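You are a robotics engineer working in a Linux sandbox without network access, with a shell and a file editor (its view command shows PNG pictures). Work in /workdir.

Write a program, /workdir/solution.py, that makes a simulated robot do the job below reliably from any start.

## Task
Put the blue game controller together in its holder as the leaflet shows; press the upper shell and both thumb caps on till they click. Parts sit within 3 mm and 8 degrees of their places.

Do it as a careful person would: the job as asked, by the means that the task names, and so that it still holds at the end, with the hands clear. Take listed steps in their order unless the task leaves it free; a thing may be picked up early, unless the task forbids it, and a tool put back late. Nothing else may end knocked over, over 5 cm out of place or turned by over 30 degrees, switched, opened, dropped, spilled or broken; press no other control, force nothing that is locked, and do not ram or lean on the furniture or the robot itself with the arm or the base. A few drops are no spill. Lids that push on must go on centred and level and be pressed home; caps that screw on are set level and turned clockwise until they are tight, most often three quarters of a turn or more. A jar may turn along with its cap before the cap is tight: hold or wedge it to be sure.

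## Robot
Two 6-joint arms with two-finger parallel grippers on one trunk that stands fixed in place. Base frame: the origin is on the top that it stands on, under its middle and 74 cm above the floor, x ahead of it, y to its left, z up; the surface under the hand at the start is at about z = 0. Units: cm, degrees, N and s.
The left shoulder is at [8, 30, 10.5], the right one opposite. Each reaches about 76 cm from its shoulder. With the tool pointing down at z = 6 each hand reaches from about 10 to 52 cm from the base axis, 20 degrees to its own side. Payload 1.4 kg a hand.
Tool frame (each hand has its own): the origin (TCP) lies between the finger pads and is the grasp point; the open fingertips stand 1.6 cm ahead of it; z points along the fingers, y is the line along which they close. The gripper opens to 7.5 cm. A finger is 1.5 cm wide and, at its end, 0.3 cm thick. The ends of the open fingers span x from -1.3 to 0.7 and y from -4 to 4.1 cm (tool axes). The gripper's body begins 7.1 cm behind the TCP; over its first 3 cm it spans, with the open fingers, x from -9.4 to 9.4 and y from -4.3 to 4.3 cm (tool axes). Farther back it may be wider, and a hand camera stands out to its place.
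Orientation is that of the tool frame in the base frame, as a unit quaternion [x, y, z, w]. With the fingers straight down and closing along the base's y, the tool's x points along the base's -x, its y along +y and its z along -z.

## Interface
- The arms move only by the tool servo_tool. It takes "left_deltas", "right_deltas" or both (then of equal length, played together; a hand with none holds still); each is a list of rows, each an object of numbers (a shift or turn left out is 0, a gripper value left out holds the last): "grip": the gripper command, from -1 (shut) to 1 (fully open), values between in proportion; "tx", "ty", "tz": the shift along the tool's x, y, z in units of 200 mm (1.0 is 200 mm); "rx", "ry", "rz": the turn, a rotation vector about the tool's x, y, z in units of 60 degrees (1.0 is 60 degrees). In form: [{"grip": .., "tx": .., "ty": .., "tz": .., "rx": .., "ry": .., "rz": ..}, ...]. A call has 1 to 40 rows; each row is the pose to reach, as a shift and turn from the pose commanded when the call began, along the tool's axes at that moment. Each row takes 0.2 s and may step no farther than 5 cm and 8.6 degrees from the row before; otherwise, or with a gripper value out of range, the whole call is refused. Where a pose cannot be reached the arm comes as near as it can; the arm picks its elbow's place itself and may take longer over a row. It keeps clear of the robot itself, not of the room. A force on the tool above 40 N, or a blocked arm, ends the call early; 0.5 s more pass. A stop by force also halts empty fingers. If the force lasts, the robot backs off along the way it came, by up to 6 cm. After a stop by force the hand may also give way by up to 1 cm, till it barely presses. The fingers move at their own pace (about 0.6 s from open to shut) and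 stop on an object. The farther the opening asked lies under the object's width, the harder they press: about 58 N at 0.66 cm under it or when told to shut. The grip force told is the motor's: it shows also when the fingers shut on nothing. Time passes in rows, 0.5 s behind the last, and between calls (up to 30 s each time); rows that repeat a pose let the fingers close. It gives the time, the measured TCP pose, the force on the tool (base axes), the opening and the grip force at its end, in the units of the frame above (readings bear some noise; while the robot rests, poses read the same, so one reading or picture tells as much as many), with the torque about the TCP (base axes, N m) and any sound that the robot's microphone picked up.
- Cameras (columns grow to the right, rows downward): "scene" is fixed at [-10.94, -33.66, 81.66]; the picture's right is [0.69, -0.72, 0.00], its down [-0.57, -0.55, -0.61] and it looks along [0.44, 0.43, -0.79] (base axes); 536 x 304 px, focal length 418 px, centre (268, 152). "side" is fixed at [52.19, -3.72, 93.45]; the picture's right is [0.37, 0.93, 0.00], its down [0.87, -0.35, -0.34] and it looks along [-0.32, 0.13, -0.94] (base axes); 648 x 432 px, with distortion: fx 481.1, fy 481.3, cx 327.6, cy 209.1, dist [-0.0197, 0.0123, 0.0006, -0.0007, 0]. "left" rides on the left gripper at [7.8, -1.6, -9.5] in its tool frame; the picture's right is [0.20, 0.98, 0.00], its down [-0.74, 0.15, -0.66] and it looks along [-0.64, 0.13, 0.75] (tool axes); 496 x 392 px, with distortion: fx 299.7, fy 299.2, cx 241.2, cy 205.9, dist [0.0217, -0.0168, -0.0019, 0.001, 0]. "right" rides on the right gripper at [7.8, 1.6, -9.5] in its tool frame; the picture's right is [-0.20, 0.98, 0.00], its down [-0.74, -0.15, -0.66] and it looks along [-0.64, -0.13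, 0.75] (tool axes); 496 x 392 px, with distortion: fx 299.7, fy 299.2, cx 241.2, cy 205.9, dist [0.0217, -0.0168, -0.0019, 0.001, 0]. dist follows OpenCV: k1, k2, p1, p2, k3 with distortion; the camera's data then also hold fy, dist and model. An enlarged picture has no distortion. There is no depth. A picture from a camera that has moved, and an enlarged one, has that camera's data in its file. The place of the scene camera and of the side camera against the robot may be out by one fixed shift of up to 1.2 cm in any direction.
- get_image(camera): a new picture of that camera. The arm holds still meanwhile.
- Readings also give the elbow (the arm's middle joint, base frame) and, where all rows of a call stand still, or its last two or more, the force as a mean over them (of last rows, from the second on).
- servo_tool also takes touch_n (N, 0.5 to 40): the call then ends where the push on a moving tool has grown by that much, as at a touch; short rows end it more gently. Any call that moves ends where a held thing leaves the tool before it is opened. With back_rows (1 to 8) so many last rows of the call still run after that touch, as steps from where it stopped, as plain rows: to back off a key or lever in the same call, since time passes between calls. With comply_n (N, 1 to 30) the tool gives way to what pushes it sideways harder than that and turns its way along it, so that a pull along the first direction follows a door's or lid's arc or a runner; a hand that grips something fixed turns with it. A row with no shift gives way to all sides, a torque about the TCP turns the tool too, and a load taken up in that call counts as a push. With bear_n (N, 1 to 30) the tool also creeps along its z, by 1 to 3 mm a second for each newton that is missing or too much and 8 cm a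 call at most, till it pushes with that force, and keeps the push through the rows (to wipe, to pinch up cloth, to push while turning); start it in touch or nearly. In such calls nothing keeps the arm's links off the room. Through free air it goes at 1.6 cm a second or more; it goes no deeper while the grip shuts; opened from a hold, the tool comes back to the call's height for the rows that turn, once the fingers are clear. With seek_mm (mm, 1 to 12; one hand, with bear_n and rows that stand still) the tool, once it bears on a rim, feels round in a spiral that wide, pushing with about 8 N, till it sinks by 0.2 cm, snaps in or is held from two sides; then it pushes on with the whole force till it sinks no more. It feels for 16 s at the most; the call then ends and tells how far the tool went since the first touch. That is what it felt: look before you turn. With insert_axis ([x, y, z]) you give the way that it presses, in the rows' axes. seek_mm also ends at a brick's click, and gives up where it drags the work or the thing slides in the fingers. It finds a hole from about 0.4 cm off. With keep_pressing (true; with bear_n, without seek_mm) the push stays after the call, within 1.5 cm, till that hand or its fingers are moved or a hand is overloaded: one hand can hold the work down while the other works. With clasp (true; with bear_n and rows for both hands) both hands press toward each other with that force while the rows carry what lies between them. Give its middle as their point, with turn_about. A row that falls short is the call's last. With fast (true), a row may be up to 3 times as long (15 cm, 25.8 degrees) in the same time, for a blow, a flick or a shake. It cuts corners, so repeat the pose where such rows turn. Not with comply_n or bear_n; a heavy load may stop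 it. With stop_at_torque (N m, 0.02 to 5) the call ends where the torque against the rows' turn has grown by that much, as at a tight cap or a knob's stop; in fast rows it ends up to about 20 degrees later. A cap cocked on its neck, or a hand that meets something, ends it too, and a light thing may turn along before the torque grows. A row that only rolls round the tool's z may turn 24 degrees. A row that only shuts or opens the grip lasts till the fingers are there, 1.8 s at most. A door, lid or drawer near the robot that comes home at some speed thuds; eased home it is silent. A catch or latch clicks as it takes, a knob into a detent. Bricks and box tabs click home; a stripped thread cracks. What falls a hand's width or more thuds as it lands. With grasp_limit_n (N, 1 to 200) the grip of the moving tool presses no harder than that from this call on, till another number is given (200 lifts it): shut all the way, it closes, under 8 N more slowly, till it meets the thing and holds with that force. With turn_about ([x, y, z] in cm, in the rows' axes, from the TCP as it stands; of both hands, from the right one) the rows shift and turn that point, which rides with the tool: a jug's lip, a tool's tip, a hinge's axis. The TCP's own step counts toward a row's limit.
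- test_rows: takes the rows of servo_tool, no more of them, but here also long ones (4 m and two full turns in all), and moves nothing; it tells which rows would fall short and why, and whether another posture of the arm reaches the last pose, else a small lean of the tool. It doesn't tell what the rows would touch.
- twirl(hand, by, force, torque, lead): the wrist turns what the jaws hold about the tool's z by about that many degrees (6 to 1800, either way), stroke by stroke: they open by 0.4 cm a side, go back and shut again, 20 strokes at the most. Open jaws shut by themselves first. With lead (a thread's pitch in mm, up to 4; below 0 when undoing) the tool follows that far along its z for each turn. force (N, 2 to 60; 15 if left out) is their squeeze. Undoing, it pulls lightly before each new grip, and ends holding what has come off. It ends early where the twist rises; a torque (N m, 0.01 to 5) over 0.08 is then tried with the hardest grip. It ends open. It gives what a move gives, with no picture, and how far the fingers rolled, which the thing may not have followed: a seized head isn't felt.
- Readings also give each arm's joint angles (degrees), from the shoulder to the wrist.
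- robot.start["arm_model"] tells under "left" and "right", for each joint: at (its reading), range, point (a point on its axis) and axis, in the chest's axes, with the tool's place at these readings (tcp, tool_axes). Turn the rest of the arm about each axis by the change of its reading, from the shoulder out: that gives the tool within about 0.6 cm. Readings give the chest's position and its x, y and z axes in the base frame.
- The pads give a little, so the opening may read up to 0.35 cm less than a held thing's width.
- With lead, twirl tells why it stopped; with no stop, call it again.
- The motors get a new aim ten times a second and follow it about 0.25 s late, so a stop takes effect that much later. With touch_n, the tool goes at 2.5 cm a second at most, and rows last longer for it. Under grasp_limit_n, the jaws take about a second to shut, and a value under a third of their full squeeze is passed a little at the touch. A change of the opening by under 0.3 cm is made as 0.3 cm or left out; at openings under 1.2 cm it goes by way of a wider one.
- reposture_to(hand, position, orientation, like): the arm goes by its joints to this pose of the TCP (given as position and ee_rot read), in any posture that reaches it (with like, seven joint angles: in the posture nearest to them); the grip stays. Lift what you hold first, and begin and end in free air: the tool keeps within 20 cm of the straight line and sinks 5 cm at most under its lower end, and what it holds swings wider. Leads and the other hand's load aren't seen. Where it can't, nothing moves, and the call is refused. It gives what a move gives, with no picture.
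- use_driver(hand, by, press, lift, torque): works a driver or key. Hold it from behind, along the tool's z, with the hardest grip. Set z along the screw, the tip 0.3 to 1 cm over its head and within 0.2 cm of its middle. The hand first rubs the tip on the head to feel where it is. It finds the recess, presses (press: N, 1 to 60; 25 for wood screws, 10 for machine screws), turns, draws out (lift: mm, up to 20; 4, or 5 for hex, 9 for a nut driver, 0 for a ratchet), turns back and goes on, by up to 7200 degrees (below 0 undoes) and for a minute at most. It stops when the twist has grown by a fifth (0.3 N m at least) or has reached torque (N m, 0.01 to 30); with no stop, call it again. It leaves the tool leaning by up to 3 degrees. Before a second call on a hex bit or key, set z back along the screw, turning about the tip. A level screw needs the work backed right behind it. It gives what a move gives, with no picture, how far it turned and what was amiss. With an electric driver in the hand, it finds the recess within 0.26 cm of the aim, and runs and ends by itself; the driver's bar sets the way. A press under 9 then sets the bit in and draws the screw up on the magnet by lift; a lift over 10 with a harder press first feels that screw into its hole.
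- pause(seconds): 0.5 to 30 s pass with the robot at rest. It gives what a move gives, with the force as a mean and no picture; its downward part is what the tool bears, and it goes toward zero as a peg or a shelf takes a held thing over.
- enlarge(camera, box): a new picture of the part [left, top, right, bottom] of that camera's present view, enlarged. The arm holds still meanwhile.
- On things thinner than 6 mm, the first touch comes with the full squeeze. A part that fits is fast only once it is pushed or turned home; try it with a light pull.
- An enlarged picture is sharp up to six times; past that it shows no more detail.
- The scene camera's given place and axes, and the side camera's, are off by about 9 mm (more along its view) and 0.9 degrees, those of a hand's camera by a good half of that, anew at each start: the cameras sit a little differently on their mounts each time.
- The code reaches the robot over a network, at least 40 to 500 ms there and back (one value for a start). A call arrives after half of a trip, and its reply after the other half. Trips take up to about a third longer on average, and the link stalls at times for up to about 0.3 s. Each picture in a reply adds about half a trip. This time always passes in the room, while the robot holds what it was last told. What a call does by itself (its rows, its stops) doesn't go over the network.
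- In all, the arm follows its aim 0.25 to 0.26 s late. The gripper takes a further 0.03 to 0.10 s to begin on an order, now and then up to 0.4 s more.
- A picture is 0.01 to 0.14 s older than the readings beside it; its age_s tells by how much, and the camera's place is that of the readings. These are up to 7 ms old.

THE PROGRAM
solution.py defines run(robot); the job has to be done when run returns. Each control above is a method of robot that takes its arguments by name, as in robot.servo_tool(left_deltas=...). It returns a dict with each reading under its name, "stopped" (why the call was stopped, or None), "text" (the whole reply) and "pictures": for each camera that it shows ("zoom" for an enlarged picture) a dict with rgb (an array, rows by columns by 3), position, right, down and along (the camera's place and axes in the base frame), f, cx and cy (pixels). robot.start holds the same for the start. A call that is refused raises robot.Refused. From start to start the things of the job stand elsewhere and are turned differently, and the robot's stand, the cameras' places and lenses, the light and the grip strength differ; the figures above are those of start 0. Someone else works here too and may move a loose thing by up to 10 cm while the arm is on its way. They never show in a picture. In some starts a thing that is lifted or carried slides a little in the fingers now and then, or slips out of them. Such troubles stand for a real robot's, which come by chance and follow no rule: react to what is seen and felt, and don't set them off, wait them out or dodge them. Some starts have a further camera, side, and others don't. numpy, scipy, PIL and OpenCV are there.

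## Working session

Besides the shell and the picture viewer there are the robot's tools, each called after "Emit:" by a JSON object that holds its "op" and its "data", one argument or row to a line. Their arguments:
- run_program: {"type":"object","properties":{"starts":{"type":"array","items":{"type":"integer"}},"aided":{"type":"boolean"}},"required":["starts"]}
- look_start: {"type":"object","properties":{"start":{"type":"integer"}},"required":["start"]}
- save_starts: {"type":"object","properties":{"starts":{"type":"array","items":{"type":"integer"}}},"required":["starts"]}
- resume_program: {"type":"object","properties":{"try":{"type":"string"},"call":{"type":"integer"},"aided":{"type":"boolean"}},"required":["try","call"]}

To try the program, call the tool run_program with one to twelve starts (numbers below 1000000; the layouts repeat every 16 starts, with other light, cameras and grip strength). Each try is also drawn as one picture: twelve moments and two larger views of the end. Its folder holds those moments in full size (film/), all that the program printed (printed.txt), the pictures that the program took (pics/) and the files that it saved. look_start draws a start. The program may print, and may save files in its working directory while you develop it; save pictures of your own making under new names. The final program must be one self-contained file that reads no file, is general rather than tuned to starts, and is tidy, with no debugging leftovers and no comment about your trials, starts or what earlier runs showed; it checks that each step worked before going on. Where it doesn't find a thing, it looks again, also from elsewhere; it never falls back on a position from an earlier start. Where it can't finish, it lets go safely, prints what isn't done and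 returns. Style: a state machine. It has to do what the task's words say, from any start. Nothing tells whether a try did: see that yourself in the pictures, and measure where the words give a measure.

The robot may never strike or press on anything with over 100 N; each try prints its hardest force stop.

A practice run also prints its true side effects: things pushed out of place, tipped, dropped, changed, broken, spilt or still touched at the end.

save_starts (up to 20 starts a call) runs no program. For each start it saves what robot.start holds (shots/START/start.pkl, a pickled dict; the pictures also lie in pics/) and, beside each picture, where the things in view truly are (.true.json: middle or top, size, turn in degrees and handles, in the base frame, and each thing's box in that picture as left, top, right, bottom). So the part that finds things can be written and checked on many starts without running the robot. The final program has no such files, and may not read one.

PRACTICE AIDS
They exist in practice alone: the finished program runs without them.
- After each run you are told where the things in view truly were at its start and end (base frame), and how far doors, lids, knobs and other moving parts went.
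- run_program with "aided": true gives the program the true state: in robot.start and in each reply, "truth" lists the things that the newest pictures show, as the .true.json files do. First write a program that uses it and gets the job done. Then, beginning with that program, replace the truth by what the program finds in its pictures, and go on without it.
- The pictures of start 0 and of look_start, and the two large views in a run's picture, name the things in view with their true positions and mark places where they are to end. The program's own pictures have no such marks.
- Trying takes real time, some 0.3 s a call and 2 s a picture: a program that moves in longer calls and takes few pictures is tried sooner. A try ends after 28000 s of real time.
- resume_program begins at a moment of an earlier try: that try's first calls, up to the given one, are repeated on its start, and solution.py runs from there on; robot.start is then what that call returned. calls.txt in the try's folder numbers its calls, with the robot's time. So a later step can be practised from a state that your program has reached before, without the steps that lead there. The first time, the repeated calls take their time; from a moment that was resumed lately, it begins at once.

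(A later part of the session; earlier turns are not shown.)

Emit:
{"op": "run_program", "data": {
  "starts": [112,113,114,115,116,117,119,122,124,125,126,127]
}}

```text
start 112: the program ran to its end; ended at 585 s after 604 calls; force stops 0; side effects: none; picture: runs/052_start112/film.png
truly, at the start (base frame, cm): red rumble motor middle [34.8, 17.3, 1.2], turned -2.0 degrees; yellow rumble motor middle [11.7, 13.7, 1.2], turned -55.0 degrees; battery pack middle [35.9, 5.2, 0.6], turned -165.0 degrees; controller board middle [26.3, 35.8, 1.1], turned -5.0 degrees; cross key middle [44.2, -16.1, 0.9], turned -142.0 degrees; orange key row middle [17.3, 4.2, 0.9], turned 3.0 degrees; upper controller shell middle [23.8, -11.8, 1.0], turned -80.0 degrees; thumb cap middle [39.9, 20.4, 0.9], turned -136.0 degrees; thumb cap middle [30.4, 24.6, 0.9], turned -95.0 degrees; small board rest middle [36.5, 31.0, 0.7], turned -90.0 degrees; keypad board middle [37.0, -35.0, 2.4], turned -90.0 degrees; long board rest middle [37.0, -35.0, 0.7], turned -90.0 degrees; key switch middle [22.8, -30.5, 0.8], turned -90.0 degrees; key switch middle [23.2, -25.5, 0.8], turned -90.0 degrees; key switch middle [23.2, -35.5, 0.8], turned -90.0 degrees; leaflet middle [53.6, 12.0, 13.3], turned -90.0 degrees
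truly, at the end (base frame, cm): red rumble motor middle [24.3, 18.0, 2.1], turned -2.0 degrees; yellow rumble motor middle [24.3, 6.1, 2.1], turned -71.0 degrees; battery pack middle [28.5, 12.0, 1.5], turned 90.0 degrees; controller board middle [28.4, 12.0, 3.2], turned -90.0 degrees; cross key middle [27.6, 12.0, 3.2], turned 0.0 degrees; orange key row middle [29.8, 12.0, 3.2], turned -90.0 degrees; upper controller shell middle [26.7, 12.0, 2.8], turned -90.0 degrees; thumb cap middle [28.4, 7.0, 4.3], turned -42.0 degrees; thumb cap middle [28.5, 17.0, 4.3], turned -110.0 degrees; small board rest middle [36.5, 31.0, 0.7], turned -90.0 degrees; keypad board middle [37.0, -35.0, 2.4], turned -90.0 degrees; long board rest middle [37.0, -35.0, 0.7], turned -90.0 degrees; key switch middle [22.8, -30.5, 0.8], turned -90.0 degrees; key switch middle [23.2, -25.5, 0.8], turned -90.0 degrees; key switch middle [23.2, -35.5, 0.8], turned -90.0 degrees; leaflet middle [53.6, 12.0, 13.3], turned -90.0 degrees
the controller is assembled

start 113: the program ran to its end; ended at 610 s after 533 calls; force stops 0; side effects: none; picture: runs/052_start113/film.png
truly, at the start (base frame, cm): red rumble motor middle [28.3, 14.8, 1.2], turned -44.0 degrees; yellow rumble motor middle [32.1, 48.1, 1.2], turned 52.0 degrees; battery pack middle [23.5, 31.6, 0.6], turned -59.0 degrees; controller board middle [23.1, 46.5, 1.1], turned 66.0 degrees; cross key middle [39.4, 4.2, 0.9], turned -119.0 degrees; orange key row middle [27.8, -6.2, 0.9], turned 145.0 degrees; upper controller shell middle [19.5, 6.9, 1.0], turned -86.0 degrees; thumb cap middle [45.1, 13.2, 0.9], turned -7.0 degrees; thumb cap middle [48.4, 20.9, 0.9], turned -16.0 degrees; keypad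 board middle [47.0, -25.0, 2.4], turned -90.0 degrees; lower controller shell middle [36.8, 22.0, 1.7], turned -90.0 degrees; key switch middle [33.2, -25.5, 0.8], turned -90.0 degrees; long board rest middle [47.0, -25.0, 0.7], turned -90.0 degrees; keypad case middle [36.2, -40.0, 1.0], turned -90.0 degrees; key switch middle [32.8, -20.5, 0.8], turned -90.0 degrees; small board rest middle [46.5, 41.0, 0.7], turned -90.0 degrees
truly, at the end (base frame, cm): red rumble motor middle [34.3, 27.9, 2.1], turned -13.0 degrees; yellow rumble motor middle [34.3, 16.0, 2.1], turned 50.0 degrees; controller board middle [38.5, 21.9, 3.2], turned -89.0 degrees; cross key middle [37.7, 21.9, 3.2], turned -90.0 degrees; orange key row middle [39.9, 22.0, 3.2], turned -89.0 degrees; upper controller shell middle [36.8, 21.9, 2.8], turned -89.0 degrees; thumb cap middle [38.4, 26.9, 4.3], turned 128.0 degrees; thumb cap middle [38.6, 16.9, 4.3], turned 74.0 degrees; lower controller shell middle [36.8, 22.0, 1.7], turned -90.0 degrees; keypad board middle [47.0, -25.0, 2.4], turned -90.0 degrees; key switch middle [33.2, -25.5, 0.8], turned -90.0 degrees; long board rest middle [47.0, -25.0, 0.7], turned -90.0 degrees; keypad case middle [36.2, -40.0, 1.0], turned -90.0 degrees; key switch middle [32.8, -20.5, 0.8], turned -90.0 degrees; small board rest middle [46.5, 41.0, 0.7], turned -90.0 degrees; key switch middle [27.0, -25.5, 0.8], turned -90.0 degrees
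cross key: the cross key has gone from under the hand
the controller is assembled

start 114: the program ran to its end; ended at 843 s after 612 calls; force stops 0; side effects: none; picture: runs/052_start114/film.png
truly, at the start (base frame, cm): red rumble motor middle [23.5, 9.4, 1.2], turned -37.0 degrees; yellow rumble motor middle [25.0, 32.5, 1.2], turned -89.0 degrees; battery pack middle [19.9, 22.9, 0.6], turned -139.0 degrees; controller board middle [39.6, 34.1, 2.3], turned -41.0 degrees; cross key middle [9.8, 9.2, 0.9], turned -68.0 degrees; orange key row middle [19.5, -15.7, 0.9], turned 168.0 degrees; upper controller shell middle [31.6, -10.4, 1.0], turned -72.0 degrees; thumb cap middle [18.0, -8.5, 0.9], turned -147.0 degrees; thumb cap middle [20.3, 15.4, 0.9], turned -114.0 degrees; small board rest middle [39.8, 28.8, 0.7], turned -109.0 degrees; keypad board middle [42.0, -35.0, 2.4], turned -90.0 degrees; long board rest middle [42.0, -35.0, 0.7], turned -90.0 degrees; key switch middle [27.8, -30.5, 0.8], turned -90.0 degrees; key switch middle [28.2, -25.5, 0.8], turned -90.0 degrees; key switch middle [28.2, -35.5, 0.8], turned -90.0 degrees; key switch middle [22.4, -30.5, 0.8], turned -90.0 degrees
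truly, at the end (base frame, cm): red rumble motor middle [29.2, 17.9, 2.1], turned -38.0 degrees; yellow rumble motor middle [29.2, 6.1, 2.1], turned -163.0 degrees; battery pack middle [33.4, 12.1, 1.5], turned 90.0 degrees; controller board middle [33.5, 12.0, 3.2], turned -91.0 degrees; cross key middle [32.6, 12.0, 3.2], turned 0.0 degrees; orange key row middle [34.9, 12.0, 3.2], turned -91.0 degrees; upper controller shell middle [31.7, 12.0, 2.8], turned -90.0 degrees; thumb cap middle [33.5, 17.0, 4.3], turned -163.0 degrees; thumb cap middle [33.4, 7.0, 4.3], turned -99.0 degrees; small board rest middle [39.8, 28.8, 0.7], turned -109.0 degrees; keypad board middle [42.0, -35.0, 2.4], turned -90.0 degrees; long board rest middle [42.0, -35.0, 0.7], turned -90.0 degrees; key switch middle [27.8, -30.5, 0.8], turned -90.0 degrees; key switch middle [28.2, -25.5, 0.8], turned -90.0 degrees; key switch middle [28.2, -35.5, 0.8], turned -90.0 degrees; key switch middle [22.4, -30.5, 0.8], turned -90.0 degrees
the controller is assembled

start 115: the program ran to its end; ended at 592 s after 587 calls; force stops 0; side effects: none; picture: runs/052_start115/film.png
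truly, at the start (base frame, cm): red rumble motor middle [44.0, 24.4, 1.2], turned -179.0 degrees; yellow rumble motor middle [19.0, 31.0, 1.2], turned -131.0 degrees; battery pack middle [22.8, 37.6, 0.6], turned 142.0 degrees; controller board middle [38.4, 38.6, 1.1], turned -171.0 degrees; cross key middle [32.4, 9.0, 0.9], turned -158.0 degrees; orange key row middle [28.2, 29.0, 0.9], turned 64.0 degrees; upper controller shell middle [36.0, -5.1, 1.0], turned 149.0 degrees; thumb cap middle [22.6, 13.1, 0.9], turned 42.0 degrees; thumb cap middle [22.4, 21.5, 0.9], turned -176.0 degrees; lower controller shell middle [36.8, 22.0, 1.7], turned -90.0 degrees; small board rest middle [45.5, 34.5, 0.7], turned -101.0 degrees; keypad board middle [47.0, -25.0, 2.4], turned -90.0 degrees; key switch middle [33.2, -25.5, 0.8], turned -90.0 degrees; long board rest middle [47.0, -25.0, 0.7], turned -90.0 degrees; keypad case middle [36.2, -40.0, 1.0], turned -90.0 degrees; keypad cover middle [27.0, -40.0, 0.6], turned -90.0 degrees
truly, at the end (base frame, cm): red rumble motor middle [34.4, 28.0, 2.1], turned -116.0 degrees; battery pack middle [38.6, 22.1, 1.5], turned 90.0 degrees; controller board middle [38.5, 22.0, 3.2], turned -90.0 degrees; cross key middle [37.7, 22.0, 3.2], turned -180.0 degrees; orange key row middle [40.0, 21.9, 3.2], turned 90.0 degrees; upper controller shell middle [36.8, 22.0, 2.8], turned -90.0 degrees; thumb cap middle [38.5, 27.0, 4.3], turned 88.0 degrees; thumb cap middle [38.5, 17.0, 4.3], turned 168.0 degrees; lower controller shell middle [36.8, 22.0, 1.7], turned -90.0 degrees; small board rest middle [45.5, 34.5, 0.7], turned -101.0 degrees; keypad board middle [47.0, -25.0, 2.4], turned -90.0 degrees; key switch middle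 [33.2, -25.5, 0.8], turned -90.0 degrees; long board rest middle [47.0, -25.0, 0.7], turned -90.0 degrees; keypad case middle [36.2, -40.0, 1.0], turned -90.0 degrees; keypad cover middle [27.0, -40.0, 0.6], turned -90.0 degrees; leaflet middle [62.3, 20.9, 13.3], turned -90.0 degrees
the controller is assembled

start 116: the program ran to its end; ended at 999 s after 718 calls; force stops 0; side effects: none; picture: runs/052_start116/film.png
truly, at the start (base frame, cm): red rumble motor middle [39.0, 39.5, 1.2], turned 83.0 degrees; yellow rumble motor middle [21.1, 39.5, 1.2], turned -130.0 degrees; battery pack middle [34.8, 30.7, 0.6], turned -79.0 degrees; controller board middle [36.0, 30.3, 2.2], turned 178.0 degrees; cross key middle [34.5, -3.1, 0.9], turned -56.0 degrees; orange key row middle [27.1, -5.9, 0.9], turned -124.0 degrees; upper controller shell middle [19.7, 13.4, 1.0], turned -172.0 degrees; thumb cap middle [48.1, 7.7, 0.9], turned -91.0 degrees; thumb cap middle [48.7, 20.3, 0.9], turned 156.0 degrees; small board rest middle [46.5, 31.0, 0.7], turned -90.0 degrees; key switch middle [32.8, -30.5, 0.8], turned -90.0 degrees; keypad board middle [47.0, -35.0, 2.4], turned -90.0 degrees; key switch middle [33.2, -35.5, 0.8], turned -90.0 degrees; long board rest middle [47.0, -35.0, 0.7], turned -90.0 degrees; lower controller shell middle [36.8, 12.0, 1.7], turned -90.0 degrees; keypad case middle [36.2, -50.0, 1.0], turned -90.0 degrees
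truly, at the end (base frame, cm): red rumble motor middle [34.3, 17.9, 2.1], turned 67.0 degrees; yellow rumble motor middle [34.3, 6.0, 2.1], turned 170.0 degrees; battery pack middle [38.4, 11.9, 1.5], turned -90.0 degrees; controller board middle [38.5, 11.9, 3.2], turned -90.0 degrees; cross key middle [37.7, 11.9, 3.2], turned 90.0 degrees; orange key row middle [39.9, 11.9, 3.2], turned -90.0 degrees; upper controller shell middle [36.7, 11.9, 2.8], turned -90.0 degrees; thumb cap middle [38.5, 16.9, 4.3], turned -136.0 degrees; thumb cap middle [38.5, 6.9, 4.3], turned -84.0 degrees; key switch middle [32.8, -30.5, 0.8], turned -90.0 degrees; small board rest middle [46.5, 31.0, 0.7], turned -90.0 degrees; key switch middle [33.2, -25.5, 0.8], turned -90.0 degrees; key switch middle [33.2, -35.5, 0.8], turned -90.0 degrees; keypad board middle [47.0, -35.0, 2.4], turned -90.0 degrees; long board rest middle [47.0, -35.0, 0.7], turned -90.0 degrees; lower controller shell middle [36.7, 11.9, 1.7], turned -90.0 degrees
the controller is assembled

start 117: the program ran to its end; ended at 729 s after 701 calls; force stops 0; side effects: none; picture: runs/052_start117/film.png
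truly, at the start (base frame, cm): red rumble motor middle [12.6, -0.5, 1.2], turned 64.0 degrees; yellow rumble motor middle [25.0, 39.2, 1.2], turned -55.0 degrees; battery pack middle [23.4, 5.5, 0.6], turned 101.0 degrees; controller board middle [44.3, 36.4, 2.0], turned 112.0 degrees; cross key middle [24.7, 17.8, 0.9], turned 168.0 degrees; orange key row middle [59.8, -13.0, 0.9], turned -153.0 degrees; upper controller shell middle [32.6, -8.7, 1.0], turned -107.0 degrees; thumb cap middle [47.0, 5.5, 0.9], turned 83.0 degrees; thumb cap middle [15.6, 7.7, 0.9], turned 145.0 degrees; small board rest middle [44.7, 28.6, 0.7], turned -102.0 degrees; key switch middle [32.8, -30.5, 0.8], turned -90.0 degrees; keypad board middle [47.0, -35.0, 2.4], turned -90.0 degrees; key switch middle [33.2, -25.5, 0.8], turned -90.0 degrees; key switch middle [33.2, -35.5, 0.8], turned -90.0 degrees; key switch middle [27.4, -30.5, 0.8], turned -90.0 degrees; key switch middle [27.0, -35.5, 0.8], turned -90.0 degrees
truly, at the end (base frame, cm): red rumble motor middle [34.3, 17.9, 2.1], turned 154.0 degrees; yellow rumble motor middle [34.3, 6.0, 2.1], turned -70.0 degrees; battery pack middle [38.5, 11.9, 1.5], turned 90.0 degrees; controller board middle [38.5, 11.9, 3.2], turned -91.0 degrees; cross key middle [37.7, 11.9, 3.2], turned 179.0 degrees; orange key row middle [39.9, 11.9, 3.2], turned -91.0 degrees; upper controller shell middle [36.8, 12.0, 2.8], turned -90.0 degrees; thumb cap middle [38.5, 16.9, 4.3], turned 37.0 degrees; thumb cap middle [38.4, 6.9, 4.3], turned -156.0 degrees; small board rest middle [44.7, 28.6, 0.7], turned -102.0 degrees; key switch middle [32.8, -30.5, 0.8], turned -90.0 degrees; keypad board middle [47.0, -35.0, 2.4], turned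 -90.0 degrees; long board rest middle [47.0, -35.0, 0.7], turned -90.0 degrees; key switch middle [33.2, -35.5, 0.8], turned -90.0 degrees; key switch middle [27.4, -30.5, 0.8], turned -90.0 degrees; key switch middle [27.0, -35.5, 0.8], turned -90.0 degrees
the controller is assembled

start 119: the program ran to its end; ended at 940 s after 651 calls; force stops 0; side effects: none; picture: runs/052_start119/film.png
truly, at the start (base frame, cm): red rumble motor middle [16.6, 0.3, 1.2], turned 105.0 degrees; yellow rumble motor middle [45.6, 20.8, 1.2], turned 177.0 degrees; battery pack middle [30.4, 39.7, 0.6], turned -94.0 degrees; controller board middle [18.3, 30.5, 1.1], turned -88.0 degrees; cross key middle [13.1, 24.4, 0.9], turned -93.0 degrees; orange key row middle [28.1, 10.0, 0.9], turned -105.0 degrees; upper controller shell middle [35.4, -6.4, 1.0], turned -86.0 degrees; thumb cap middle [37.1, -23.3, 0.9], turned -83.0 degrees; thumb cap middle [23.3, -9.0, 0.9], turned 172.0 degrees; small board rest middle [46.5, 31.0, 0.7], turned -90.0 degrees; key switch middle [32.8, -30.5, 0.8], turned -90.0 degrees; keypad board middle [47.0, -35.0, 2.4], turned -90.0 degrees; key switch middle [33.2, -25.5, 0.8], turned -90.0 degrees; key switch middle [33.2, -35.5, 0.8], turned -90.0 degrees; key switch middle [27.4, -30.5, 0.8], turned -90.0 degrees; key switch middle [27.0, -25.5, 0.8], turned -90.0 degrees
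truly, at the end (base frame, cm): red rumble motor middle [34.3, 17.9, 2.1], turned 44.0 degrees; yellow rumble motor middle [34.4, 6.0, 2.1], turned -138.0 degrees; battery pack middle [38.6, 11.9, 1.5], turned -90.0 degrees; controller board middle [38.5, 11.9, 3.2], turned -90.0 degrees; cross key middle [37.7, 12.0, 3.2], turned 0.0 degrees; orange key row middle [39.9, 11.9, 3.2], turned -90.0 degrees; upper controller shell middle [36.8, 12.0, 2.8], turned -90.0 degrees; thumb cap middle [38.5, 6.9, 4.3], turned 52.0 degrees; thumb cap middle [38.5, 16.9, 4.3], turned 127.0 degrees; small board rest middle [46.5, 31.0, 0.7], turned -90.0 degrees; key switch middle [32.8, -30.5, 0.8], turned -90.0 degrees; key switch middle [33.2, -25.5, 0.8], turned -90.0 degrees; keypad board middle [47.0, -35.0, 2.4], turned -90.0 degrees; key switch middle [33.2, -35.5, 0.8], turned -90.0 degrees; long board rest middle [47.0, -35.0, 0.7], turned -90.0 degrees; key switch middle [27.4, -30.5, 0.8], turned -90.0 degrees
red motor: the red motor isn't where it was seen
the controller is assembled

start 122: the program ran to its end; ended at 1363 s after 1186 calls; force stops 0; side effects: none; picture: runs/052_start122/film.png
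truly, at the start (base frame, cm): red rumble motor middle [18.4, -0.4, 1.2], turned 168.0 degrees; yellow rumble motor middle [41.9, 26.0, 1.2], turned 65.0 degrees; battery pack middle [16.9, 14.2, 0.6], turned -94.0 degrees; controller board middle [54.5, 40.7, 1.1], turned 159.0 degrees; cross key middle [25.1, -4.7, 0.9], turned 128.0 degrees; orange key row middle [44.7, 4.5, 0.9], turned -128.0 degrees; upper controller shell middle [35.8, -9.6, 1.0], turned -99.0 degrees; thumb cap middle [20.7, 21.2, 0.9], turned 47.0 degrees; thumb cap middle [45.7, -1.4, 0.9], turned 115.0 degrees; key switch middle [32.8, -30.5, 0.8], turned -90.0 degrees; keypad board middle [47.0, -35.0, 2.4], turned -90.0 degrees; key switch middle [33.2, -35.5, 0.8], turned -90.0 degrees; long board rest middle [47.0, -35.0, 0.7], turned -90.0 degrees; small board rest middle [49.5, 33.1, 0.7], turned -89.0 degrees; key switch middle [27.0, -25.5, 0.8], turned -90.0 degrees; lower controller shell middle [36.8, 12.0, 1.7], turned -90.0 degrees
truly, at the end (base frame, cm): controller board middle [38.5, 12.0, 3.2], turned -90.0 degrees; cross key middle [37.7, 12.0, 3.2], turned -180.0 degrees; orange key row middle [39.9, 12.0, 3.2], turned -90.0 degrees; upper controller shell middle [36.8, 12.0, 2.8], turned -90.0 degrees; thumb cap middle [38.5, 7.0, 4.3], turned 59.0 degrees; thumb cap middle [38.5, 17.0, 4.3], turned 115.0 degrees; keypad board middle [47.0, -35.0, 2.4], turned -90.0 degrees; key switch middle [33.2, -35.5, 0.8], turned -90.0 degrees; long board rest middle [47.0, -35.0, 0.7], turned -90.0 degrees; small board rest middle [49.5, 33.1, 0.7], turned -89.0 degrees; key switch middle [27.0, -25.5, 0.8], turned -90.0 degrees; lower controller shell middle [36.8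, 12.0, 1.7], turned -90.0 degrees; keypad case middle [36.2, -50.0, 1.0], turned -90.0 degrees; thumb cap rest middle [49.0, -5.0, 0.7], turned -90.0 degrees; leaflet middle [63.6, 12.0, 13.3], turned -90.0 degrees; leaflet middle [63.6, -50.0, 13.3], turned -90.0 degrees
left thumb cap: the left thumb cap isn't where it was seen
left thumb cap: it has shifted in the fingers
left thumb cap: it has shifted in the fingers
left thumb cap: it has shifted in the fingers
lower shell: it has been knocked out of its place
lower shell: stopped in row 7 (left hand): the held thing left the tool; the commanded pose is now the measured one
lower shell: slipped out of the fingers
left thumb cap: it has shifted in the fingers
lower shell: it has been knocked out of its place
left thumb cap: it has shifted in the fingers
lower shell: it has been knocked out of its place
left thumb cap: it has shifted in the fingers
left thumb cap: the left thumb cap isn't where it was seen
the controller is assembled

start 124: the program ran to its end; ended at 760 s after 632 calls; force stops 0; side effects: none; picture: runs/052_start124/film.png
truly, at the start (base frame, cm): red rumble motor middle [18.1, -6.0, 1.2], turned -178.0 degrees; yellow rumble motor middle [26.5, 13.9, 1.2], turned 137.0 degrees; battery pack middle [35.7, 36.7, 0.6], turned -159.0 degrees; controller board middle [20.3, 24.5, 1.1], turned -92.0 degrees; cross key middle [45.9, 5.8, 0.9], turned 115.0 degrees; orange key row middle [22.2, -12.5, 0.9], turned 6.0 degrees; upper controller shell middle [40.4, -9.4, 1.0], turned 88.0 degrees; thumb cap middle [27.0, -7.3, 0.9], turned -56.0 degrees; thumb cap middle [49.7, 11.4, 0.9], turned -116.0 degrees; small board rest middle [46.5, 31.0, 0.7], turned -90.0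 degrees; keypad board middle [47.0, -35.0, 2.4], turned -90.0 degrees; key switch middle [33.2, -35.5, 0.8], turned -90.0 degrees; key switch middle [27.0, -35.5, 0.8], turned -90.0 degrees; lower controller shell middle [36.8, 12.0, 1.7], turned -90.0 degrees; keypad case middle [36.2, -50.0, 1.0], turned -90.0 degrees; keypad cover middle [27.0, -50.0, 0.6], turned -90.0 degrees
truly, at the end (base frame, cm): red rumble motor middle [34.3, 17.9, 2.1], turned -161.0 degrees; yellow rumble motor middle [34.2, 6.0, 2.1], turned 152.0 degrees; battery pack middle [38.5, 11.9, 1.5], turned 90.0 degrees; controller board middle [38.4, 12.0, 3.2], turned -91.0 degrees; cross key middle [37.6, 12.0, 3.2], turned 90.0 degrees; orange key row middle [39.9, 12.0, 3.2], turned 90.0 degrees; upper controller shell middle [36.7, 12.0, 2.8], turned -90.0 degrees; thumb cap middle [38.5, 17.0, 4.3], turned -117.0 degrees; thumb cap middle [38.4, 7.0, 4.3], turned 18.0 degrees; small board rest middle [46.5, 31.0, 0.7], turned -90.0 degrees; keypad board middle [47.0, -35.0, 2.4], turned -90.0 degrees; key switch middle [33.2, -35.5, 0.8], turned -90.0 degrees; key switch middle [27.0, -35.5, 0.8], turned -90.0 degrees; lower controller shell middle [36.7, 12.0, 1.7], turned -90.0 degrees; keypad case middle [36.2, -50.0, 1.0], turned -90.0 degrees; keypad cover middle [27.0, -50.0, 0.6], turned -90.0 degrees
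the controller is assembled

start 125: the program ran to its end; ended at 672 s after 495 calls; force stops 0; side effects: none; picture: runs/052_start125/film.png
truly, at the start (base frame, cm): red rumble motor middle [28.4, 47.9, 1.2], turned 146.0 degrees; yellow rumble motor middle [16.1, 45.5, 1.2], turned 161.0 degrees; battery pack middle [16.8, 38.8, 0.6], turned -160.0 degrees; controller board middle [33.9, 35.9, 1.1], turned -171.0 degrees; cross key middle [27.1, 14.1, 0.9], turned 20.0 degrees; orange key row middle [24.8, 24.4, 0.9], turned 169.0 degrees; upper controller shell middle [30.1, -0.5, 1.0], turned -117.0 degrees; thumb cap middle [16.7, 17.0, 0.9], turned -53.0 degrees; thumb cap middle [26.2, 19.6, 0.9], turned -64.0 degrees; keypad board middle [47.0, -25.0, 2.4], turned -90.0 degrees; lower controller shell middle [36.8, 22.0, 1.7], turned -90.0 degrees; key switch middle [33.2, -25.5, 0.8], turned -90.0 degrees; long board rest middle [47.0, -25.0, 0.7], turned -90.0 degrees; keypad case middle [36.2, -40.0, 1.0], turned -90.0 degrees; key switch middle [32.8, -20.5, 0.8], turned -90.0 degrees; small board rest middle [46.5, 41.0, 0.7], turned -90.0 degrees
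truly, at the end (base frame, cm): red rumble motor middle [34.2, 27.9, 2.1], turned 175.0 degrees; yellow rumble motor middle [34.2, 16.1, 2.1], turned 161.0 degrees; battery pack middle [38.4, 22.0, 1.5], turned 90.0 degrees; controller board middle [38.4, 21.9, 3.2], turned -90.0 degrees; cross key middle [37.6, 21.9, 3.2], turned 90.0 degrees; orange key row middle [39.9, 21.9, 3.2], turned 90.0 degrees; upper controller shell middle [36.7, 22.0, 2.8], turned -90.0 degrees; thumb cap middle [38.4, 26.9, 4.3], turned -22.0 degrees; thumb cap middle [38.4, 16.9, 4.3], turned -64.0 degrees; keypad board middle [47.0, -25.0, 2.4], turned -90.0 degrees; lower controller shell middle [36.7, 22.0, 1.7], turned -90.0 degrees; key switch middle [33.2, -25.5, 0.8], turned -90.0 degrees; long board rest middle [47.0, -25.0, 0.7], turned -90.0 degrees; keypad case middle [36.2, -40.0, 1.0], turned -90.0 degrees; key switch middle [32.8, -20.5, 0.8], turned -90.0 degrees; small board rest middle [46.5, 41.0, 0.7], turned -90.0 degrees
the controller is assembled

start 126: the program ran to its end; ended at 667 s after 655 calls; force stops 0; side effects: none; picture: runs/052_start126/film.png
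truly, at the start (base frame, cm): red rumble motor middle [23.6, 7.5, 1.2], turned 67.0 degrees; yellow rumble motor middle [28.5, 33.9, 1.2], turned -85.0 degrees; battery pack middle [17.2, 17.7, 0.6], turned -85.0 degrees; controller board middle [37.7, 30.8, 1.1], turned -180.0 degrees; cross key middle [14.5, 1.6, 0.9], turned -145.0 degrees; orange key row middle [45.6, 7.5, 0.9], turned 1.0 degrees; upper controller shell middle [38.6, -7.8, 1.0], turned 89.0 degrees; thumb cap middle [29.3, -4.7, 0.9], turned 112.0 degrees; thumb cap middle [23.9, 0.6, 0.9], turned -120.0 degrees; keypad board middle [47.0, -30.0, 2.4], turned -90.0 degrees; long board rest middle [47.0, -30.0, 0.7], turned -90.0 degrees; small board rest middle [46.5, 36.0, 0.7], turned -90.0 degrees; lower controller shell middle [36.8, 17.0, 1.7], turned -90.0 degrees; key switch middle [27.4, -25.5, 0.8], turned -90.0 degrees; keypad case middle [36.2, -45.0, 1.0], turned -90.0 degrees; key switch middle [27.0, -20.5, 0.8], turned -90.0 degrees
truly, at the end (base frame, cm): controller board middle [38.5, 17.0, 3.2], turned -90.0 degrees; cross key middle [37.7, 17.0, 3.2], turned -90.0 degrees; orange key row middle [39.9, 17.1, 3.2], turned -90.0 degrees; upper controller shell middle [36.8, 17.1, 2.8], turned -90.0 degrees; thumb cap middle [38.5, 12.0, 4.3], turned -143.0 degrees; thumb cap middle [38.5, 22.0, 4.3], turned -116.0 degrees; keypad board middle [47.0, -30.0, 2.4], turned -90.0 degrees; long board rest middle [47.0, -30.0, 0.7], turned -90.0 degrees; small board rest middle [46.5, 36.0, 0.7], turned -90.0 degrees; lower controller shell middle [36.8, 17.1, 1.7], turned -90.0 degrees; key switch middle [27.4, -25.5, 0.8], turned -90.0 degrees; key switch middle [27.0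, -20.5, 0.8], turned -90.0 degrees; keypad case middle [36.2, -45.0, 1.0], turned -90.0 degrees; leaflet middle [63.6, 17.0, 13.3], turned -90.0 degrees; leaflet middle [63.6, -45.0, 13.3], turned -90.0 degrees; thumb cap rest middle [49.0, 0.0, 0.7], turned -90.0 degrees
upper shell: stopped in row 6 (left hand): the held thing left the tool; the commanded pose is now the measured one
upper shell: slipped out of the fingers
left thumb cap: the left thumb cap isn't where it was seen
left thumb cap: the left thumb cap isn't where it was seen
the controller is assembled

start 127: the program ran to its end; ended at 677 s after 674 calls; force stops 0; side effects: none; picture: runs/052_start127/film.png
truly, at the start (base frame, cm): red rumble motor middle [25.1, 12.7, 1.2], turned 132.0 degrees; yellow rumble motor middle [25.4, 1.3, 1.2], turned -96.0 degrees; battery pack middle [58.7, 39.5, 0.6], turned 100.0 degrees; controller board middle [37.7, 33.9, 1.1], turned 164.0 degrees; cross key middle [18.6, -11.1, 0.9], turned -39.0 degrees; orange key row middle [15.0, 2.5, 0.9], turned -106.0 degrees; upper controller shell middle [40.0, -10.1, 1.0], turned -90.0 degrees; thumb cap middle [20.3, 5.7, 0.9], turned -108.0 degrees; thumb cap middle [51.2, -12.6, 0.9], turned 27.0 degrees; small board rest middle [46.5, 31.0, 0.7], turned -90.0 degrees; key switch middle [32.8, -30.5, 0.8], turned -90.0 degrees; keypad board middle [47.0, -35.0, 2.4], turned -90.0 degrees; key switch middle [33.2, -25.5, 0.8], turned -90.0 degrees; key switch middle [33.2, -35.5, 0.8], turned -90.0 degrees; long board rest middle [47.0, -35.0, 0.7], turned -90.0 degrees; key switch middle [27.4, -30.5, 0.8], turned -90.0 degrees
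truly, at the end (base frame, cm): red rumble motor middle [34.2, 18.0, 2.1], turned 165.0 degrees; yellow rumble motor middle [34.2, 6.2, 2.1], turned -65.0 degrees; controller board middle [38.4, 12.0, 3.2], turned -91.0 degrees; cross key middle [37.6, 12.0, 3.2], turned 89.0 degrees; orange key row middle [39.9, 12.0, 3.2], turned -91.0 degrees; upper controller shell middle [36.7, 12.1, 2.8], turned -90.0 degrees; thumb cap middle [38.5, 17.0, 4.3], turned -79.0 degrees; thumb cap middle [38.4, 7.0, 4.3], turned -151.0 degrees; small board rest middle [46.5, 31.0, 0.7], turned -90.0 degrees; keypad board middle [47.0, -35.0, 2.4], turned -90.0 degrees; key switch middle [32.8, -30.5, 0.8], turned -90.0 degrees; key switch middle [33.2, -25.5, 0.8], turned -90.0 degrees; key switch middle [33.2, -35.5, 0.8], turned -90.0 degrees; key switch middle [27.4, -30.5, 0.8], turned -90.0 degrees; key switch middle [27.0, -25.5, 0.8], turned -90.0 degrees; lower controller shell middle [36.7, 12.1, 1.7], turned -90.0 degrees
red motor: the red motor isn't where it was seen
the controller is assembled
```

```bash
cd /workdir; ./lg 052_start122 'sight_holder|come_down|reckoned|locate .* score 0\.[0-2]' 165 | awk '/== plan left thumb cap/ && !f {f=1} f' | head -84
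```

```text
[417 825s] == plan left thumb cap (t 0)
[417 826s] move left left thumb cap cost 0.8 (90, 2.0, [0.0, 0.0]) open 3.6 tool yaw -15 tilt 15 from [45.88 -1.18 0. ] tilt 0 spot (array([25. , 7.5]), 180, 0) 
[417 826s] == approach left thumb cap (t 0)
[420 830s] #186 locate left thumb cap score 0.21 n 117 at [47.93 -0.96 0.02] yaw 0.0 tilt 0.0 moved [-0.44 -0.07 0.02 0. 0. 0. ] left
[420 830s] PRINT left thumb cap: the left thumb cap isn't where it was seen
[420 830s] == recover left thumb cap (t 0)
[420 830s] == plan left thumb cap (t 0)
[420 830s] == search left thumb cap (t 0)
[425 842s] #189 sight_holder assembly score 0.77 n 248 at [37.67 12.46 0.44] yaw -90.5 tilt 0.2 moved [-0.33 0.23 0.44 0.01 -0.16 2.88] 
[426 843s] #191 locate left thumb cap score 0.15 n 142 at [ 9.59 -18.15 0.03] yaw 0.0 tilt 0.0 moved [-0.04 -0.23 0.03 0. 0. 0. ] left
[427 844s] #192 locate left thumb cap score 0.18 n 99 at [ 25.35 -38.08 0.06] yaw 0.0 tilt 0.0 moved [ 0.04 -0.02 0.06 0.01 0. 0. ] left
[428 845s] #193 locate left thumb cap score 0.28 n 101 at [ 26.66 -33.59 -0.03] yaw 0.0 tilt 0.0 moved [-0.3 -0.14 -0.03 0. 0. 0. ] left
[429 846s] #194 locate left thumb cap score 0.26 n 118 at [ 27.56 -28.49 -0.02] yaw -0.0 tilt 0.0 moved [ 0.04 -0.02 -0.02 0.01 -0. -0. ] left
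[430 847s] #195 locate left thumb cap score 0.33 n 176 at [36.23 -3. -0.08] yaw 0.0 tilt 0.0 moved [-0.02 0. -0.08 -0. 0. 0. ] left
[431 848s] #196 locate left thumb cap score 0.13 n 152 at [47.79 -7.35 0.01] yaw 0.0 tilt 0.0 moved [ 0.01 0.07 0.01 -0. -0. 0. ] left
[434 860s] #198 sight_holder assembly score 0.75 n 348 at [36.24 11.73 -0.39] yaw -90.2 tilt 0.8 moved [ 0.24 0.2 -0.39 -0.73 -0.25 0.16] 
[435 861s] #200 locate left thumb cap score 0.33 n 204 at [36.05 -3.34 -0.14] yaw -0.0 tilt 0.0 moved [ 0.02 -0.02 -0.14 0.01 0. -0. ] left
[438 875s] #202 sight_holder assembly score 0.74 n 561 at [36.68 12.06 -0.09] yaw -90.2 tilt 0.3 moved [-0.08 -0.06 -0.09 0.25 0.02 0.22] 
[439 879s] #205 sight_holder assembly score 0.82 n 122 at [36.09 10.16 0.53] yaw -90.1 tilt 0.2 moved [-0.37 -0.42 0.53 0.15 0.08 0.27] 
[440 880s] #207 locate left thumb cap score 0.27 n 77 at [-7.36 6.4 -0.05] yaw -0.0 tilt 0.0 moved [-0.07 -0.26 -0.05 -0. -0. -0. ] scene
[441 881s] #208 locate left thumb cap score 0.19 n 64 at [-5.08 44.6 -0.04] yaw -0.0 tilt 0.0 moved [ 0. -0.05 -0.04 0. 0. -0. ] scene
[442 882s] #209 locate left thumb cap score 0.32 n 76 at [ 8.94 38.23 -0.08] yaw 0.0 tilt 0.0 moved [-0.04 -0.01 -0.08 0. 0. 0. ] scene
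[443 882s] #210 locate left thumb cap score 0.46 n 79 at [36.25 -3.94 -0.38] yaw 0.0 tilt 0.0 moved [ 0.33 0.17 -0.38 -0.01 0. 0. ] scene
[443 883s] == plan left thumb cap (t 0)
[443 883s] == review left thumb cap (t 0)
[448 886s] #211 anchor_at_guides assembly score 0.78 n 365 at [36.68 12.59 0.09] yaw -90.9 tilt 1.0 moved [-0.09 0.23 0.09 0.94 0.15 -0.51] 
[448 890s] #212 examine lower shell score 0.72 n 539 at [36.83 12.43 0.57] yaw -90.2 tilt 0.5 moved [ 0.05 0.07 -0.03 0.14 0.5 0.18] 
[448 890s] reckoned off [ 0.07 0.06 -0.03] shift [-0. -0. 0.01]
[448 890s] == next_part left thumb cap (t 0)
[448 890s] == plan left thumb cap (t 0)
[448 892s] move left left thumb cap cost 1.9 (60, 2.0, [0.0, 0.0]) open 3.6 tool yaw 60 tilt 0 from [36.25 -3.94 0. ] tilt 0 spot None 
[448 892s] == approach left thumb cap (t 0)
[451 896s] #213 locate left thumb cap score 0.40 n 145 at [36.89 -3.79 -1.18] yaw -0.0 tilt 0.0 moved [ 0.27 0.62 -1.18 -0.01 0. -0. ] left
[452 897s] move left left thumb cap cost -0.5 (60, 2.0, [0.0, 0.0]) open 3.6 tool yaw 60 tilt 0 from [36.57 -3.86 -0. ] tilt 0 spot None AT
[453 898s] == come_down left thumb cap (t 0)
[455 899s] #215 come_down left thumb cap score 0.36 n 340 at [36.71 -3.73 -0.08] yaw -0.0 tilt 0.0 moved [ 0.15 0.13 -0.08 0. -0. -0. ] 
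[457 900s] #216 come_down left thumb cap score 0.37 n 328 at [36.73 -3.73 0.07] yaw -0.0 tilt 0.0 moved [ 0.02 0.01 0.07 0.02 -0.01 -0. ] 
[459 902s] #217 come_down left thumb cap score 0.33 n 309 at [36.76 -3.51 -0.25] yaw -0.0 tilt 0.0 moved [ 0.02 0.22 -0.25 -0.03 0. 0. ] 
[463 904s] == grasp left thumb cap (t 441)
[465 907s] #218 fit_held assembly score 0.30 n 220 at [36.49 -3.52 0.02] yaw -0.2 tilt 0.3 moved [-0.17 -0.08 0.02 0.15 0.44 -0. ] 
[465 910s] #219 fit_held assembly score 0.34 n 231 at [36.7 -3.31 0.41] yaw -0.3 tilt 25.6 moved [ 0.01 -0.01 0.03 0.06 -0.4 -0.15] 
[466 912s] == carry left thumb cap (t 445)
[470 918s] #220 fit_held assembly score 0.27 n 177 at [38.57 17.45 6.36] yaw -90.5 tilt 0.7 moved [-0.12 0.07 0.2 0.35 0.14 -0. ] 
[470 922s] #221 fit_held assembly score 0.32 n 163 at [38.96 17.12 6.61] yaw -90.4 tilt 29.3 moved [-0.03 0. 0.03 -0.07 0.31 -0.13] 
[470 922s] PRINT left thumb cap: it has shifted in the fingers
[470 922s] == recover left thumb cap (t 0)
[472 925s] == set_aside left thumb cap (t 453)
[476 930s] #223 fit_held assembly score 0.28 n 227 at [25.09 7.7 6.31] yaw -150.1 tilt 0.1 moved [-0.01 0.1 0.02 -0.14 -0.09 0. ] 
[476 931s] #224 fit_held assembly score 0.34 n 191 at [25.07 7.14 6.64] yaw -149.6 tilt 30.7 moved [ 0.01 -0. 0.02 -0.41 -0.25 0.14] 
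[483 938s] == plan left thumb cap (t 464)
[483 938s] == review left thumb cap (t 464)
[488 944s] #225 anchor_at_guides assembly score 0.59 n 538 at [36.55 12.33 1.44] yaw -90.2 tilt 0.1 moved [-0.23 -0.03 1.44 -0.09 0.09 0.21] 
[488 949s] #226 examine lower shell score 0.73 n 549 at [36.82 12.42 0.58] yaw -90.2 tilt 0.4 moved [ 0.05 0.06 -0.02 0.15 0.35 0.19] 
[488 949s] reckoned off [ 0.06 0.05 -0.02] shift [-0. -0. 0.01]
[488 949s] == next_part left thumb cap (t 0)
[488 949s] == plan left thumb cap (t 0)
[488 949s] move left left thumb cap cost 0.0 (60, 2.0, [0.0, 0.0]) open 3.6 tool yaw -45 tilt 0 from [24.92 7.47 0. ] tilt 0 spot None 
[488 949s] == approach left thumb cap (t 0)
[491 953s] #227 locate left thumb cap score 0.43 n 159 at [25.04 7.92 -1.06] yaw -0.0 tilt 0.0 moved [ 0.45 -0.23 -1.06 -0. -0.01 -0. ] left
[492 955s] move left left thumb cap cost -2.5 (60, 2.0, [0.0, 0.0]) open 3.6 tool yaw -45 tilt 0 from [24.98 7.69 0. ] tilt 0 spot None AT
[493 955s] == come_down left thumb cap (t 0)
[495 956s] #229 come_down left thumb cap score 0.33 n 335 at [25.31 7.47 -0.39] yaw -105.0 tilt 0.0 moved [ 0.33 -0.22 -0.39 0. 0.01 -0. ] 
[497 958s] #230 come_down left thumb cap score 0.31 n 326 at [25.25 7.47 0.03] yaw -105.0 tilt 0.0 moved [-0.06 -0.01 0.03 -0.01 -0.01 -0. ] 
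[499 960s] #231 come_down left thumb cap score 0.33 n 320 at [25.19 7.36 0.04] yaw -105.0 tilt 0.0 moved [-0.07 -0.1 0.04 0. -0. 0. ] 
[500 960s] == grasp left thumb cap (t 479)
[502 962s] #232 fit_held assembly score 0.30 n 231 at [25.25 7.48 0.16] yaw -104.8 tilt 0.3 moved [ 0.05 0.1 0.16 0.41 -0.15 -0. ] 
[502 964s] #233 fit_held assembly score 0.34 n 265 at [25.28 7.39 0.27] yaw -104.8 tilt 9.1 moved [-0.03 0.04 0.06 0.29 -0.03 0.04] 
[503 966s] == carry left thumb cap (t 484)
[507 970s] #234 fit_held assembly score 0.30 n 187 at [38.45 17.47 6.53] yaw -90.3 tilt 0.4 moved [-0.21 0.11 0.3 0.72 0.13 0. ] 
[507 975s] #235 fit_held assembly score 0.34 n 188 at [38.84 17.14 6.79] yaw -90.2 tilt 29.8 moved [-0.04 0.01 0.05 -0.13 0.31 -0.16] 
[507 975s] PRINT left thumb cap: it has shifted in the fingers
[507 975s] == recover left thumb cap (t 0)
[509 978s] == set_aside left thumb cap (t 490)
[513 982s] #237 fit_held assembly score 0.24 n 225 at [25.09 7.64 6.29] yaw -150.2 tilt 0.3 moved [-0. 0.11 0.1 0.27 -0.24 0. ] 
[513 983s] #238 fit_held assembly score 0.32 n 196 at [25.08 6.96 6.34] yaw -149.7 tilt 30.3 moved [ 0. -0.02 -0.02 -0.1 -0.07 0.04] 
[518 987s] == plan left thumb cap (t 499)
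[518 987s] == review left thumb cap (t 499)
[523 992s] #239 anchor_at_guides assembly score 0.44 n 416 at [36.94 12.61 0.36] yaw -90.4 tilt 0.7 moved [ 0.16 0.25 0.36 0.54 -0.36 -0.01] 
[523 993s] #240 anchor_at_guides assembly score 0.60 n 576 at [36.82 12.12 1.37] yaw -90.4 tilt 0.2 moved [-0.6 0.4 1.37 -0.14 0.08 -2.99] 
[523 996s] #241 examine lower shell score 0.73 n 519 at [36.84 12.41 0.57] yaw -90.1 tilt 0.5 moved [ 0.06 0.05 -0.03 0.45 0.03 0.28] 
[523 996s] reckoned off [ 0.06 0.03 -0.02] shift [-0. -0. 0.01]
[523 996s] == next_part left thumb cap (t 0)
[523 996s] == plan left thumb cap (t 0)
[523 997s] move left left thumb cap cost 0.0 (60, 2.0, [0.0, 0.0]) open 3.6 tool yaw -45 tilt 0 from [25.06 7.47 0. ] tilt 0 spot None 
```

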